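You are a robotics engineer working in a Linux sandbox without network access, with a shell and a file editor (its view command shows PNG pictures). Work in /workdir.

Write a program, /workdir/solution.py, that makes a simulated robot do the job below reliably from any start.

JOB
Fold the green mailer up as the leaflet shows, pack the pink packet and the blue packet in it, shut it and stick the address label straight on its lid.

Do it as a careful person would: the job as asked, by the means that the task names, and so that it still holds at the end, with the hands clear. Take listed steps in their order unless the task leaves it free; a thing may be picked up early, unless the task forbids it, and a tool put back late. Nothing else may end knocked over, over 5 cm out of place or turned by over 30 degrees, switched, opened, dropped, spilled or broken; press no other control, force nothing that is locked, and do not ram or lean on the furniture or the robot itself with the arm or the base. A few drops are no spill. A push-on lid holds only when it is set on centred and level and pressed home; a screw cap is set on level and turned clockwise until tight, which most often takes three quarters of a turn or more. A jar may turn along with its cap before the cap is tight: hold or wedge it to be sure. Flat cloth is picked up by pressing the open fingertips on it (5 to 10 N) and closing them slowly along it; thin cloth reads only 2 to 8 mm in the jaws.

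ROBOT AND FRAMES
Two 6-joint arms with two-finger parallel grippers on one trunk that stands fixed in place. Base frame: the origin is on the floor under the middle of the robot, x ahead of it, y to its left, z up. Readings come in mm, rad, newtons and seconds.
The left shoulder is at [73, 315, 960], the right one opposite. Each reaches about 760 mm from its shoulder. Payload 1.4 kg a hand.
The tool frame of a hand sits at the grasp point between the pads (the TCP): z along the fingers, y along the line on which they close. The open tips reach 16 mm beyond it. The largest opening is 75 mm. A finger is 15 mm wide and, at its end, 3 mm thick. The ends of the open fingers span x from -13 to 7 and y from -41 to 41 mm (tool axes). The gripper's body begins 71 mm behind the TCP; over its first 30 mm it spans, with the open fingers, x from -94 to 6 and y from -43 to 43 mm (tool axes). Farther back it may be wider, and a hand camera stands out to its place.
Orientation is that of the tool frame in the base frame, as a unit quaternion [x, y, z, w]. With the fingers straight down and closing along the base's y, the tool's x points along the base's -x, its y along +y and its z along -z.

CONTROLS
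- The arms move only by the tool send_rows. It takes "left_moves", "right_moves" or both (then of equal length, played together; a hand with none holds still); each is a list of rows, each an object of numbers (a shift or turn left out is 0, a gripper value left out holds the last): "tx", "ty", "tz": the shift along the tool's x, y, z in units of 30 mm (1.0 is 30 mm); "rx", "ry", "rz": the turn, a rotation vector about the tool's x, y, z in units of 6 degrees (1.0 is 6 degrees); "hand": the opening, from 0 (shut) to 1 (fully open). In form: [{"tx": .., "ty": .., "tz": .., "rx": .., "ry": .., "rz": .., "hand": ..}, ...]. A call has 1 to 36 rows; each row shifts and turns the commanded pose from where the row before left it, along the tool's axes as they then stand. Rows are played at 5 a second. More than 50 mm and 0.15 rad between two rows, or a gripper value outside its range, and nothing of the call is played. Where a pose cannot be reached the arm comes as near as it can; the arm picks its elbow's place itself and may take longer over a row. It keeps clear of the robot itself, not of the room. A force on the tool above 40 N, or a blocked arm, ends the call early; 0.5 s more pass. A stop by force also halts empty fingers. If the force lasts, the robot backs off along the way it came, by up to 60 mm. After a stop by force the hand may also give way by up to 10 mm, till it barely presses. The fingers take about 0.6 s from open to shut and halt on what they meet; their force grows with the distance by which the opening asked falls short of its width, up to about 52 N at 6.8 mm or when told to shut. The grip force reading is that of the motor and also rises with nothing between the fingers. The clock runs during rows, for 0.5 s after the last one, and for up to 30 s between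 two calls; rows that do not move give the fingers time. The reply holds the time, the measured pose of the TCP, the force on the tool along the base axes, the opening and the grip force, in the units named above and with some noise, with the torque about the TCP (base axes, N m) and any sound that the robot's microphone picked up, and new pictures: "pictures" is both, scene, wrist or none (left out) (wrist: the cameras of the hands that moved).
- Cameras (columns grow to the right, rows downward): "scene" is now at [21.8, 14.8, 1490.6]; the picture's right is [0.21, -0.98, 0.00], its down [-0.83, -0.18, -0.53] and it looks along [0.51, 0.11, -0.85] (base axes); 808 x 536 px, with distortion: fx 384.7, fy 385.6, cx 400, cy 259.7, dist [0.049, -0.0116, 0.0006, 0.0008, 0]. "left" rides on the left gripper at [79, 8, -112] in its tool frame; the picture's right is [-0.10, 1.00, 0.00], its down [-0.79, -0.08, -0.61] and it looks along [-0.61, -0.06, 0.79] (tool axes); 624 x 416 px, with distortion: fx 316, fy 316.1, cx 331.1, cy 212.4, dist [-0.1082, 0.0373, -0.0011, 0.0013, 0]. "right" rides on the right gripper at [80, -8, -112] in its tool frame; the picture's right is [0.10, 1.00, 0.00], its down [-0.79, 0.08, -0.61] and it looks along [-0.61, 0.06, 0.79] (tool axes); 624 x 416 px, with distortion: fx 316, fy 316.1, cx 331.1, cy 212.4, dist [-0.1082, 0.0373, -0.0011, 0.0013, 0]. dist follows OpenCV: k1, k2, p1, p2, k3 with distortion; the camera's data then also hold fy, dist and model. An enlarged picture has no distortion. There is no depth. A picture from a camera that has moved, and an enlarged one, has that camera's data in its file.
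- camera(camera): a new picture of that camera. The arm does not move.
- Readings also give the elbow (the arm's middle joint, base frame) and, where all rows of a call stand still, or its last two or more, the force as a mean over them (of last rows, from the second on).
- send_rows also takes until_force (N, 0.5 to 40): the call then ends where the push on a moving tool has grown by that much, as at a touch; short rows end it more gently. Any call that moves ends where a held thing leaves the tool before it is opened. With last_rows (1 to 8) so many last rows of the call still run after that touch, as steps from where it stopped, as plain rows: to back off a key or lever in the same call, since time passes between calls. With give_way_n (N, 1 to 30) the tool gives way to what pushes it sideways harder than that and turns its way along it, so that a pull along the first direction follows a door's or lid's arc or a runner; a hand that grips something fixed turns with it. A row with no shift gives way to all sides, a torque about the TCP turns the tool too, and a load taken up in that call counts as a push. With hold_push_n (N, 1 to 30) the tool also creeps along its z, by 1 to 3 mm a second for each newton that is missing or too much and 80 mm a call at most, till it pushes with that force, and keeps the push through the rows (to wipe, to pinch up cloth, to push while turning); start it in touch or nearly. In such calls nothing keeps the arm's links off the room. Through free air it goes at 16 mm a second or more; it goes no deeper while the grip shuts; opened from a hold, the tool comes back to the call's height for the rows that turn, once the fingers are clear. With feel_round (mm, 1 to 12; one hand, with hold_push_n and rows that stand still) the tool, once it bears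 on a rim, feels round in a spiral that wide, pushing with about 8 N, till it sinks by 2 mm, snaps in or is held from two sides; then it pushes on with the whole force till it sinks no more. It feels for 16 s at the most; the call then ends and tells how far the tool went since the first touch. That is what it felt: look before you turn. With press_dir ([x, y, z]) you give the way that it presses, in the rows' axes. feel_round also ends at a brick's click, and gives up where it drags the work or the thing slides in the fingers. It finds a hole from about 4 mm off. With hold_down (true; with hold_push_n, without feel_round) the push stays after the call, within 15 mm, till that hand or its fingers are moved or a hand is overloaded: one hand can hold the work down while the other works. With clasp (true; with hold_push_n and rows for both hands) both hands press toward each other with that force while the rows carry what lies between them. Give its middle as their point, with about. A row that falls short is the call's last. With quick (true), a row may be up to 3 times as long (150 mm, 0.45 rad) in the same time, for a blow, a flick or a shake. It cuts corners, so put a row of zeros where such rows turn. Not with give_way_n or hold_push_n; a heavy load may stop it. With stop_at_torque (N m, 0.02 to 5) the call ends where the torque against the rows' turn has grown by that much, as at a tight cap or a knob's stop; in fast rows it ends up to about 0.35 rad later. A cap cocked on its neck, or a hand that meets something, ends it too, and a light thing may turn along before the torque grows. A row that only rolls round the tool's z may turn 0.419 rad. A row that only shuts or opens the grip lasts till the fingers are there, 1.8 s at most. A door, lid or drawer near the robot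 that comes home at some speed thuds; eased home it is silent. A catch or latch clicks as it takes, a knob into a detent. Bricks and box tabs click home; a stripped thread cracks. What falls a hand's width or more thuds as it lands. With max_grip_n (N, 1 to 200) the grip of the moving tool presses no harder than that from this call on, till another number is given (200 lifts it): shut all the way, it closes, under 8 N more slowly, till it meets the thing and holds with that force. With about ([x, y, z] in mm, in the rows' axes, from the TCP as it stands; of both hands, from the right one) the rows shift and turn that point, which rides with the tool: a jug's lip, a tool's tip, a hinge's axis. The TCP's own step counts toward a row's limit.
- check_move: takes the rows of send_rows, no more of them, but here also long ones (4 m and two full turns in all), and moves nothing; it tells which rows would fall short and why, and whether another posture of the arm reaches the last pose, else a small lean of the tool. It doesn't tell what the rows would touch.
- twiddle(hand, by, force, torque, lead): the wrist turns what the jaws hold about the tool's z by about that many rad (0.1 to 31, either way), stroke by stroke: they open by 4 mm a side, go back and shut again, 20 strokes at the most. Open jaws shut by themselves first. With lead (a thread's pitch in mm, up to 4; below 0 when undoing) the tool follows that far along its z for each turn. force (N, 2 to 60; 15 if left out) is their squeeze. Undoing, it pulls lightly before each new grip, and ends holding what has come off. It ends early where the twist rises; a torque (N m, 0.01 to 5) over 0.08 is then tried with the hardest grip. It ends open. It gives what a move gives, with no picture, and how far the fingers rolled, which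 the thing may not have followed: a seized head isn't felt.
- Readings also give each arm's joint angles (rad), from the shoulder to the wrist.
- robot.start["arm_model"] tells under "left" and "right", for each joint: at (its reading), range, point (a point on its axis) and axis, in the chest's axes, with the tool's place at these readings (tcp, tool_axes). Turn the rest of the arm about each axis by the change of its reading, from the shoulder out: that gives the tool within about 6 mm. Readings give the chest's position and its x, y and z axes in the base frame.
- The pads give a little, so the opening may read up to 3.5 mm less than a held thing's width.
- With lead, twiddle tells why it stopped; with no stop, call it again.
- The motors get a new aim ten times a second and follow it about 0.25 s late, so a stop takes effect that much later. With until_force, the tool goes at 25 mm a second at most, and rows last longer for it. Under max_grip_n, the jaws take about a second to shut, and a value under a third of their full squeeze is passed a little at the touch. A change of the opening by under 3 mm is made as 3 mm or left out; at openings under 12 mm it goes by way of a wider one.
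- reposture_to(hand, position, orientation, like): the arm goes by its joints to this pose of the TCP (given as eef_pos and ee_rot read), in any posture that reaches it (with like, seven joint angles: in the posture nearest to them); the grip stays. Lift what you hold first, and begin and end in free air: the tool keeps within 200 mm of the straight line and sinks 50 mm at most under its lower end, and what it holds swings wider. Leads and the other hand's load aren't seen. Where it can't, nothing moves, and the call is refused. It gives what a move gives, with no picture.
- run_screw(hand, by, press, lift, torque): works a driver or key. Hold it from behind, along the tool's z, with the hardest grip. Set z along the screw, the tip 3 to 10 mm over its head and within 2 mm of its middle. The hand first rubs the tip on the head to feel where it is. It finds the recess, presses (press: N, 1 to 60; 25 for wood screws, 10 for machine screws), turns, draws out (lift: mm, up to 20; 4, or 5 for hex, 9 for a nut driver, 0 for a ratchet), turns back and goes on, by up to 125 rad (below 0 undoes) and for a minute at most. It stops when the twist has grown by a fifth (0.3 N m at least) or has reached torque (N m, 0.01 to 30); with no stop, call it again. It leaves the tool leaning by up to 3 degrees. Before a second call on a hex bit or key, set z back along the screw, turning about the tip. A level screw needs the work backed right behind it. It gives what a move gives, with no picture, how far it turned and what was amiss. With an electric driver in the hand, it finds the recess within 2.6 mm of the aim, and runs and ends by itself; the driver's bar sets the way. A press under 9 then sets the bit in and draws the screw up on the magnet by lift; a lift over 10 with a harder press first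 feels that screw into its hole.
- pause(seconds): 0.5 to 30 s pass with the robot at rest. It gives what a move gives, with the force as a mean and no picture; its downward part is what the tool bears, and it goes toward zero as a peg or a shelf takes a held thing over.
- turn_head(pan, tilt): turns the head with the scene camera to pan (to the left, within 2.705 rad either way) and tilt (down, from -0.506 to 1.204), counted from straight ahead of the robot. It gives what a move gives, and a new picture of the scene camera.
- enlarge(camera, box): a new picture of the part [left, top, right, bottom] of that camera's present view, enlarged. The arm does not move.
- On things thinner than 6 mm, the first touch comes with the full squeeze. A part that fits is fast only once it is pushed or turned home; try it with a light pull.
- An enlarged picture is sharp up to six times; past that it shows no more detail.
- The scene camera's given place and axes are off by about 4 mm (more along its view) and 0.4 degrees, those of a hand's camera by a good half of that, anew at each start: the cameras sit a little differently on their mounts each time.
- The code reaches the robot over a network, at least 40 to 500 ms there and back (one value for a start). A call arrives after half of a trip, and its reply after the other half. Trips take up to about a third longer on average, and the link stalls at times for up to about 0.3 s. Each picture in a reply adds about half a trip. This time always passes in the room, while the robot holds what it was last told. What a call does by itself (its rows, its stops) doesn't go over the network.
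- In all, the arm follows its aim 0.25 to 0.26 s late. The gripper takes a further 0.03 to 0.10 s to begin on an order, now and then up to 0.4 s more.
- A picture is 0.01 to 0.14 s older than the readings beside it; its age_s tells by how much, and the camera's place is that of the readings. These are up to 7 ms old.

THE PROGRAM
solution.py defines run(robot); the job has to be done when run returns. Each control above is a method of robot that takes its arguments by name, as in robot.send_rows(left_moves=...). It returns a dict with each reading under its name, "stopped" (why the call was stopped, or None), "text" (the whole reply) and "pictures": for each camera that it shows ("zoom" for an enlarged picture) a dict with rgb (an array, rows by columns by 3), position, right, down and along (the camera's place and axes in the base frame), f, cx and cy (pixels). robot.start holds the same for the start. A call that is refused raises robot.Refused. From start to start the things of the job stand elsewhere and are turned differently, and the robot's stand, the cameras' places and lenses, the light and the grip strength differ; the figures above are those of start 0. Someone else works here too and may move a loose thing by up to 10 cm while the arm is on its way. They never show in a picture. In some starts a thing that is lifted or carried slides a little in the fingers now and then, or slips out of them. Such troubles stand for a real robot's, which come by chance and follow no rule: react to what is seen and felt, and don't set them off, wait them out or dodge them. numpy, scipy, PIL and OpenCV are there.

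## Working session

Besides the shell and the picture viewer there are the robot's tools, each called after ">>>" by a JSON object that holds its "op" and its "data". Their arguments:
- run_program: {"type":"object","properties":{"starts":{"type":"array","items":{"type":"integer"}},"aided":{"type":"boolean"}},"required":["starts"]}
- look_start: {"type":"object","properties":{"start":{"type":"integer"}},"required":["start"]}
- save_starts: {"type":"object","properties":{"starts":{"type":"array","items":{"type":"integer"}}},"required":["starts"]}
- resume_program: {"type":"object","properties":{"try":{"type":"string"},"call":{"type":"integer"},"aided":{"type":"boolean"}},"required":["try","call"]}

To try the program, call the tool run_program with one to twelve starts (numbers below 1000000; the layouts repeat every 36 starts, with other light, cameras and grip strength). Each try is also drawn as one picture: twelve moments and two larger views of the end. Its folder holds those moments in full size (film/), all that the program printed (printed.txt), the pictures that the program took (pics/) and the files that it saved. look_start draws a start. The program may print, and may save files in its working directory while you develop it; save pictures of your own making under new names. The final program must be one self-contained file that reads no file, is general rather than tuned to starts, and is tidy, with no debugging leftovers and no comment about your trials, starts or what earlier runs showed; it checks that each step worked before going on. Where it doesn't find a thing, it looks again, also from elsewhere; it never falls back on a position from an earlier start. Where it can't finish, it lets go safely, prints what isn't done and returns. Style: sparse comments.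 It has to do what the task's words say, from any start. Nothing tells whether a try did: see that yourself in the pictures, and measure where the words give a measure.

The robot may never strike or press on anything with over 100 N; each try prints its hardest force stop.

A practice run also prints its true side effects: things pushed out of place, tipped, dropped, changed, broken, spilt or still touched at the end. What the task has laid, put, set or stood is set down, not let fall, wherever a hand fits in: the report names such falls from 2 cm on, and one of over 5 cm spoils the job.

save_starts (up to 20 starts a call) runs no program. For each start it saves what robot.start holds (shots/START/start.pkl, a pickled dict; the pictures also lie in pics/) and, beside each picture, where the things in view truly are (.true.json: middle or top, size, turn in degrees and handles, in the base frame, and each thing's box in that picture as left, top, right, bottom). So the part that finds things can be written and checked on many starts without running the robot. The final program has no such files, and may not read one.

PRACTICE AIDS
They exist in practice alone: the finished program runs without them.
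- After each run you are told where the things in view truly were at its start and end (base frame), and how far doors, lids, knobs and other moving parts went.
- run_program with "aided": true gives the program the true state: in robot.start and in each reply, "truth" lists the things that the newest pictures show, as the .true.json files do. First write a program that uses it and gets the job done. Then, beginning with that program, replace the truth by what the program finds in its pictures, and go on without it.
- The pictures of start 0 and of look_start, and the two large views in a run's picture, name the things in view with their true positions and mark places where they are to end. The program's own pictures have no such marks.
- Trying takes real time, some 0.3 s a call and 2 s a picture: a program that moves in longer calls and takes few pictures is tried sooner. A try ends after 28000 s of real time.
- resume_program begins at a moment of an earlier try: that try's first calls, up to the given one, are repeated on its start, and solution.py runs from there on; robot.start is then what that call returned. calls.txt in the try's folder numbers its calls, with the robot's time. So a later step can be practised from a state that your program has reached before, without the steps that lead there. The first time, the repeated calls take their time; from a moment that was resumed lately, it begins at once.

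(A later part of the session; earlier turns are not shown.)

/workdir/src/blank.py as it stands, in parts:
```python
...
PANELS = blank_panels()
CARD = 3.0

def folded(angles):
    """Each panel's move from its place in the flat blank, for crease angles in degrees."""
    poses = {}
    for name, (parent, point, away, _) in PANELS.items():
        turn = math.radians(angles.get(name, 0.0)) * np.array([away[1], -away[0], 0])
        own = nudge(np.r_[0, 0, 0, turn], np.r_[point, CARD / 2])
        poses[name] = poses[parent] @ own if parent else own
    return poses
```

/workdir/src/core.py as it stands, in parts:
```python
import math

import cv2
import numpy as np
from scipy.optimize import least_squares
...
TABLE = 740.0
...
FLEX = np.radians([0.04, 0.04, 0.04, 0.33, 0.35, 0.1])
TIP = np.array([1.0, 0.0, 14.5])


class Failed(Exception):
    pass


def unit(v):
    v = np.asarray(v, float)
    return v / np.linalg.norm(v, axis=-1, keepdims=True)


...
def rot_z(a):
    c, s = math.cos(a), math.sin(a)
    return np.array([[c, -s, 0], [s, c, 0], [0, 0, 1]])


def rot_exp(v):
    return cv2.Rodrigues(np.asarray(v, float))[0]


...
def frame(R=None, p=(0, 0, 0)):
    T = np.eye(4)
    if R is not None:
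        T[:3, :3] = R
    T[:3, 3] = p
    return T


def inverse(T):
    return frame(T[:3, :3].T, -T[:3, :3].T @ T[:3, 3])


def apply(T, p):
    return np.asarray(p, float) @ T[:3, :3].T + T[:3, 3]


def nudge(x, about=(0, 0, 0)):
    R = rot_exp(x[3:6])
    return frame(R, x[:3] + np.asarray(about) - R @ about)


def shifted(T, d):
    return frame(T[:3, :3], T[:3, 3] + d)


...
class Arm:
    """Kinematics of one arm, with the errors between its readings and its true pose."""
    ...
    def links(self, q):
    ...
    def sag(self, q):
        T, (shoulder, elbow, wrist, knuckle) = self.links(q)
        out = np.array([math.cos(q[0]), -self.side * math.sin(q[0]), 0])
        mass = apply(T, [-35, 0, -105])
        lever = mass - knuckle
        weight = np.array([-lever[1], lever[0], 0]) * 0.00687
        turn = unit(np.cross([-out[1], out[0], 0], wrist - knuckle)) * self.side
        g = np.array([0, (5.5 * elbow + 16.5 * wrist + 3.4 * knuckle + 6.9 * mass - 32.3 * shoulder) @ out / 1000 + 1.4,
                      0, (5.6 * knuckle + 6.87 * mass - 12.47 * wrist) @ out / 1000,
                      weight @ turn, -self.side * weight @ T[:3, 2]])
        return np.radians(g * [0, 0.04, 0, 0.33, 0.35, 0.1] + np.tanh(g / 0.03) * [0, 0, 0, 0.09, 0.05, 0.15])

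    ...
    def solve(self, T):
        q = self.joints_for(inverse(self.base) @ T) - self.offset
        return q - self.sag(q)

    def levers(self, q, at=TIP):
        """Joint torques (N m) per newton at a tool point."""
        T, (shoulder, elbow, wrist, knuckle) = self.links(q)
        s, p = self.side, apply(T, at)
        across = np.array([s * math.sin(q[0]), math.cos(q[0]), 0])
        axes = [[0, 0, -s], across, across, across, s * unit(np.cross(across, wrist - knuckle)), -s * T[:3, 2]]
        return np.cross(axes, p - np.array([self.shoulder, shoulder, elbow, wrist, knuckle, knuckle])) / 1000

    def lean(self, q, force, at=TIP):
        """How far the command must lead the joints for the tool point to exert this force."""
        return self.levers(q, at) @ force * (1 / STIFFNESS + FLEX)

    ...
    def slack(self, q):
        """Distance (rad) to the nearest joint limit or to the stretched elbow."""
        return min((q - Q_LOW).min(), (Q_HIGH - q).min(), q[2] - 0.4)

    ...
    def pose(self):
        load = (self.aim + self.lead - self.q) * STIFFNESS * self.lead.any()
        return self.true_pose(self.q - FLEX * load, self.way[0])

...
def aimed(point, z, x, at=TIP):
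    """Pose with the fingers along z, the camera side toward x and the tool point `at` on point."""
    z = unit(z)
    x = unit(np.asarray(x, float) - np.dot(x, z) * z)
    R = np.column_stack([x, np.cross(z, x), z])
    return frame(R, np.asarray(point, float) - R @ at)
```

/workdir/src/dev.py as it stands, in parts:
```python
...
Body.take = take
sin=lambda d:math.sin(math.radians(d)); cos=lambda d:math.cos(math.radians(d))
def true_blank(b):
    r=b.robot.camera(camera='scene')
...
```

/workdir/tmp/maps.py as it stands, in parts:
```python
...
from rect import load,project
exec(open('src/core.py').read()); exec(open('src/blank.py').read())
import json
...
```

View /workdir/tmp/b.png

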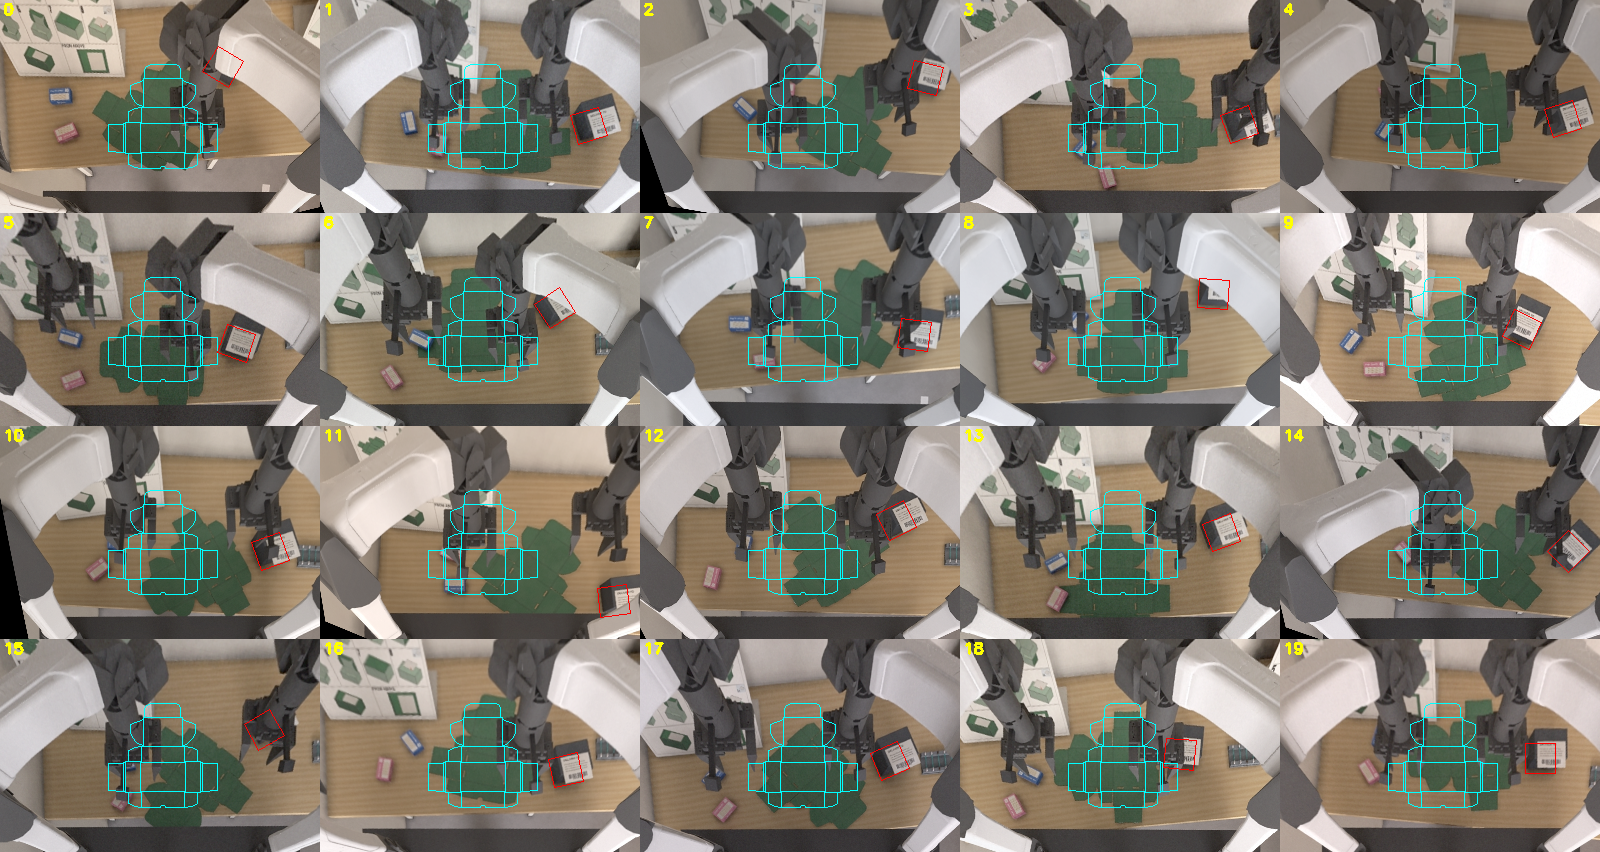

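View /workdir/tmp/a.png

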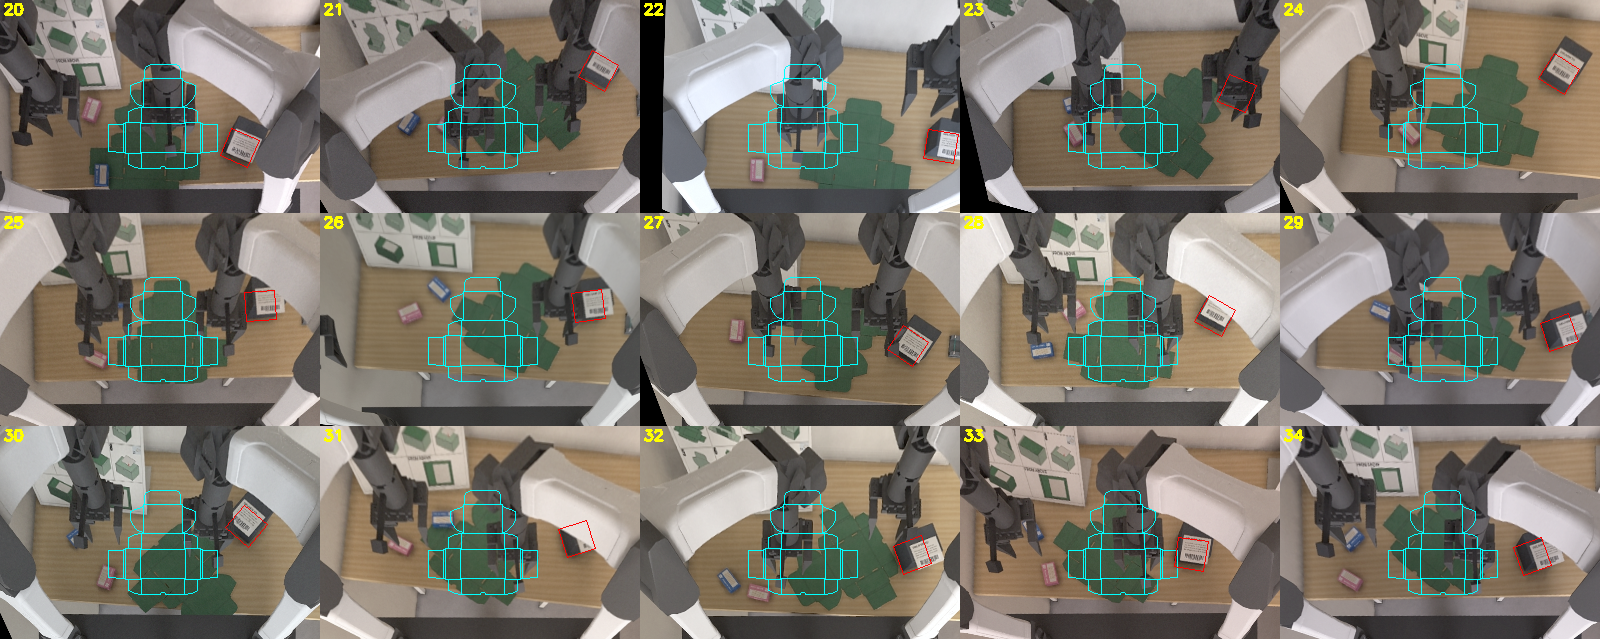

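```bash
cd /workdir
python3 - <<'E'
s=open('src/core.py').read()
s=s.replace("import math\n","import math\nfrom collections import namedtuple\nfrom functools import lru_cache\n",1)
s=s.replace("TIP = np.array([1.0, 0.0, 14.5])\n","TIP = np.array([1.0, 0.0, 14.5])\nUP = np.array([0.0, 0.0, 1.0])\nNONE = np.zeros(3)\nWIDEST = 75.0\n")
s=s.replace("def unit(v):","def sin(degrees):\n    return math.sin(math.radians(degrees))\n\n\ndef cos(degrees):\n    return math.cos(math.radians(degrees))\n\n\ndef cross(a, b):\n    return np.array([a[1] * b[2] - a[2] * b[1], a[2] * b[0] - a[0] * b[2], a[0] * b[1] - a[1] * b[0]])\n\n\ndef unit(v):")
s=s.replace("turn = unit(np.cross([-out[1], out[0], 0], wrist - knuckle)) * self.side","turn = cross([-out[1], out[0], 0], wrist - knuckle) * self.side / 74")
s=s.replace("s * unit(np.cross(across, wrist - knuckle))","s * cross(across, wrist - knuckle) / 74")
s=s.replace("return np.cross(axes, p - np.array([self.shoulder, shoulder, elbow, wrist, knuckle, knuckle])) / 1000","return cross(np.transpose(axes), (p - [self.shoulder, shoulder, elbow, wrist, knuckle, knuckle]).T).T / 1000")
s=s.replace("R = np.column_stack([x, np.cross(z, x), z])","R = np.column_stack([x, cross(z, x), z])")
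open('src/core.py','w').write(s)
s=open('src/dev.py').read()
s=s.replace("sin=lambda d:math.sin(math.radians(d)); cos=lambda d:math.cos(math.radians(d))\n","")
open('src/dev.py','w').write(s)
s=open('src/blank.py').read()
i=s.index("def folded")
s=s[:i]+'''@lru_cache(4096)
def creased(name, angle):
    _, point, away, _ = PANELS[name]
    return nudge(np.array([0, 0, 0, away[1], -away[0], 0]) * math.radians(angle), np.array([*point, CARD / 2]))


def panel_pose(name, angles):
    """A panel's move from its place in the flat blank, for crease angles in degrees."""
    parent = PANELS[name][0]
    return panel_pose(parent, angles) @ creased(name, angles.get(name, 0.0)) if parent else np.eye(4)


def folded(angles):
    return {name: panel_pose(name, angles) for name in PANELS}


def crease_line(name, angles):
    """A point on a crease, and the axis about which it folds."""
    _, point, away, _ = PANELS[name]
    T = panel_pose(name, angles)
    return apply(T, [*point, CARD / 2]), T[:3, :3] @ [away[1], -away[0], 0]


@lru_cache(None)
def panel_size(name):
    """A panel's length along its crease, and its width from there."""
    _, point, away, outline = PANELS[name]
    out = (np.array(outline) - point) @ away
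    return np.ptp(np.array(outline)[out < 0.1] @ away[::-1]), out.max()


def crease_moment(name, angle, rest):
    """The moment (N mm) that holds a crease at this angle."""
    return 0.0275 * panel_size(name)[0] * min(max(angle - rest, -15), 0.44 * abs(angle) + 5)


def sprung_back(angle):
    return math.copysign(max(0.0, 0.56 * abs(angle) - 5), angle)
'''
open('src/blank.py','w').write(s)
E
cat > src/shape.py <<'E'
def block(x, y, z):
    return np.array([[a, b, c] for a in x for b in y for c in z], float)


def strung(p, q, pitch):
    return np.linspace(p, q, int(np.linalg.norm(np.subtract(q, p)) / pitch) + 2)


def thinned(points, pitch):
    return points[np.sort(np.unique((points / pitch).round(), axis=0, return_index=True)[1])]


class Shape:
    """Convex solids, known by their faces and by points along their edges."""

    def __init__(self, *solids, pitch=22.0):
        self.solids = solids
        hulls = [ConvexHull(corners) for corners in solids]
        faces = [np.unique(hull.equations.round(4), axis=0) for hull in hulls]
        self.faces = np.concatenate(faces)
        self.ends = np.cumsum([0] + [len(f) for f in faces])
        edges = [strung(*hull.points[[s[i], s[i - 1]]], pitch) for hull in hulls for s in hull.simplices for i in range(3)]
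        self.points = np.concatenate([*solids, thinned(np.concatenate(edges), pitch)])

    def distances(self, points):
        """Each solid's distance from the nearest of the points."""
        heights = self.faces[:, :3] @ points.T + self.faces[:, 3:]
        return np.array([heights[a:b].max(0).min() for a, b in zip(self.ends, self.ends[1:])])


FINGER = np.r_[block((-5, 6.5), (0, 2.5), [14.5]), block((-89, 24), (0, 30), [-50]), block((-89, 10), (0, 30), [-70])]
HAND_BODY = [block((-94, 8), (-43, 43), (-101, -71)), block((-76, -12), (-32, 32), (-200, -100)),
             block((62, 102), (-26, 26), (-135, -100)), block((-10, 70), (-8, 8), (-140, -125))]
TRUNK = [block((-100, 160), (-470, 470), (855, 900)), block((-100, 115), (-95, 95), (500, 1500))]


@lru_cache(None)
def hand_shape(opening):
    finger = FINGER + [0, opening / 2, 0]
    return Shape(finger, finger * [1, -1, 1], *HAND_BODY)


def panel_points(outline, pitch=7.0):
    outline = np.array(outline, np.float32)
    (u0, v0), (u1, v1) = outline.min(0), outline.max(0)
    inner = [(u, v) for u in np.arange(u0, u1, 3 * pitch) for v in np.arange(v0, v1, 3 * pitch)
             if cv2.pointPolygonTest(outline, (float(u), float(v)), False) > 0]
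    rim = np.concatenate([strung(p, q, pitch)[1:] for p, q in zip(outline, np.roll(outline, 1, 0))])
    points = np.r_[rim, np.reshape(inner, (-1, 2))]
    return np.c_[points, np.full(len(points), CARD / 2)]


PANEL_POINTS = {name: panel_points(panel[3]) for name, panel in PANELS.items()}


@lru_cache(256)
def card_points(angles, without=()):
    return np.concatenate([apply(T, PANEL_POINTS[name]) for name, T in folded(dict(angles)).items() if name not in without])
E
cat > src/plan.py <<'E'
# A hand's part in a step: it exerts force at its point `at`, is kept on course in the directions `free`, and may touch `on`.
Touch = namedtuple("Touch", "pose opening force at free on", defaults=(0.0, NONE, TIP, (), ()))
Stage = namedtuple("Stage", "hands place angles")


def turn(axis, degrees):
    return rot_exp(math.radians(degrees) * unit(axis))


def leaning(right, back, spin, side=1):
    """Fingers down in the mailer's axes, the wrist leaning right and back, the camera spun from the front to the right."""
    down = np.array([[0.0, -1, 0], [-1, 0, 0], [0, 0, -1]])
    return rot_exp(np.radians([-back, side * right, 0])) @ rot_z(math.radians(side * spin)) @ down


def posed(R, point, at=TIP):
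    return frame(R, np.asarray(point, float) - R @ at)


def backed(touch, shift, **changes):
    return touch._replace(**{"pose": shifted(touch.pose, shift), "force": NONE, "free": (), **changes})


def margins(stage, room):
    """Spare distances (mm) from joint limits, the table, the room, the card and the other hand."""
    angles = tuple(stage.angles.items())
    card = apply(stage.place, card_points(angles))
    out, bodies = {"card room": room.distances(card[::2]).min() + 5}, []
    for arm, touch in stage.hands.items():
        q, shape, back = arm.solve(touch.pose), hand_shape(4 * round(touch.opening / 4)), inverse(touch.pose)
        reached, joints = arm.links(q + arm.offset)
        _, elbow, wrist, knuckle = apply(arm.base, joints)
        limb = np.array([knuckle, wrist, 0.75 * wrist + 0.25 * elbow, (wrist + elbow) / 2, elbow])
        points = apply(touch.pose, shape.points)
        pressed = q + arm.lean(q, touch.force, touch.at) if touch.force.any() else q
        short = np.linalg.norm(apply(arm.base, reached[:3, 3]) - touch.pose[:3, 3]) if q[2] + arm.offset[2] < 0.25 else 0
        near = shape.distances(apply(back, card))
        if touch.on:
            near[:2] = shape.distances(apply(back @ stage.place, card_points(angles, touch.on)))[:2]
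        out[arm.name + " joints"] = 100 * min(arm.slack(q), arm.slack(pressed)) - short
        out[arm.name + " table"] = points[shape.points[:, 2] < -45, 2].min() - TABLE - CARD
        out[arm.name + " room"] = min(room.distances(points).min(), room.distances(limb).min() - 45)
        out[arm.name + " fingers"] = 2 * near[:2].min()
        out[arm.name + " card"] = min(near[2:].min(), np.linalg.norm(card[::6, None] - limb, axis=2).min() - 45)
        bodies.append((shape, back, points, limb))
    if len(bodies) == 2:
        (shape, back, points, limb), (shape2, back2, points2, limb2) = bodies
        out["hands"] = min(shape.distances(apply(back, points2)).min(), shape2.distances(apply(back2, points)).min()) - 15
        out["arms"] = min(np.linalg.norm(limb[:, None] - limb2, axis=2).min() - 145,
                          shape.distances(apply(back, limb2)).min() - 70, shape2.distances(apply(back2, limb)).min() - 70)
    return out


def choose(make, room, ranges, others=(), wanted=15.0, tries=4):
    """The settings, each given as (liked, low, high), that leave the most room in the stages that make(*settings) gives."""
    liked, low, high = np.array(ranges, float).T
    span = high - low

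    def spare(x):
        return np.array([m for stage in make(*(low + (x - 1) * span)) for m in margins(stage, room).values()])

    def misfit(x):
        lack = np.maximum(wanted - spare(x), 0)
        return np.r_[lack * np.sqrt(1 + np.minimum(lack, 2 * wanted) / 4), 12 * (x - 1 - (liked - low) / span)]

    random = np.random.default_rng(0)
    starts = [1 + (np.array(guess) - low) / span for guess in (liked, *others)]
    best = None
    for i in range(len(starts) + tries - 1):
        x = starts[i] if i < len(starts) else min(1 + random.random((15, len(span))), key=lambda x: (misfit(x) ** 2).sum())
        fit = least_squares(misfit, np.clip(x, 1.001, 1.999), bounds=(1, 2), diff_step=0.004, max_nfev=20, ftol=0.02, xtol=0.003)
        if best is None or fit.cost < best.cost:
            best, least = fit, spare(fit.x).min()
        if least > wanted / 2:
            break
    return low + (best.x - 1) * span, least
E
python3 - <<'E'
import time
for n in 'core blank shape plan'.split(): exec(open(f'/workdir/src/{n}.py').read())
L,R=Arm('left'),Arm('right'); room=Shape(*TRUNK,pitch=200); B=frame(rot_z(-math.pi/2),[400,0,740])
print(len(card_points(())),len(hand_shape(0).points),len(hand_shape(0).faces))
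def make(a,b,c): return [Stage({L:Touch(B@posed(leaning(a,b,c,-1),[-30,0,3]),0,-20*UP,on=('base',)),R:Touch(B@posed(leaning(40,0,0),[120,-70,30]))},B,{'front':82,'back':80})]
t=time.time()
for i in range(100): m=margins(make(30,0,90)[0],room)
print(time.time()-t,{k:round(v) for k,v in m.items()})
t=time.time(); print(choose(make,room,[(30,0,60),(0,-40,40),(0,-120,120)]),time.time()-t)
E
```

```text
1071 210 42
0.07406806945800781 {'card room': 177, 'left joints': 110, 'left table': 44, 'left room': 61, 'left fingers': 68, 'left card': 22, 'right joints': 85, 'right table': 57, 'right room': 69, 'right fingers': -9, 'right card': 48, 'hands': 81, 'arms': 141}
(array([ 30.15739435,  -0.42665826, 101.28440125]), np.float64(-8.844819884799563)) 0.08202576637268066
```

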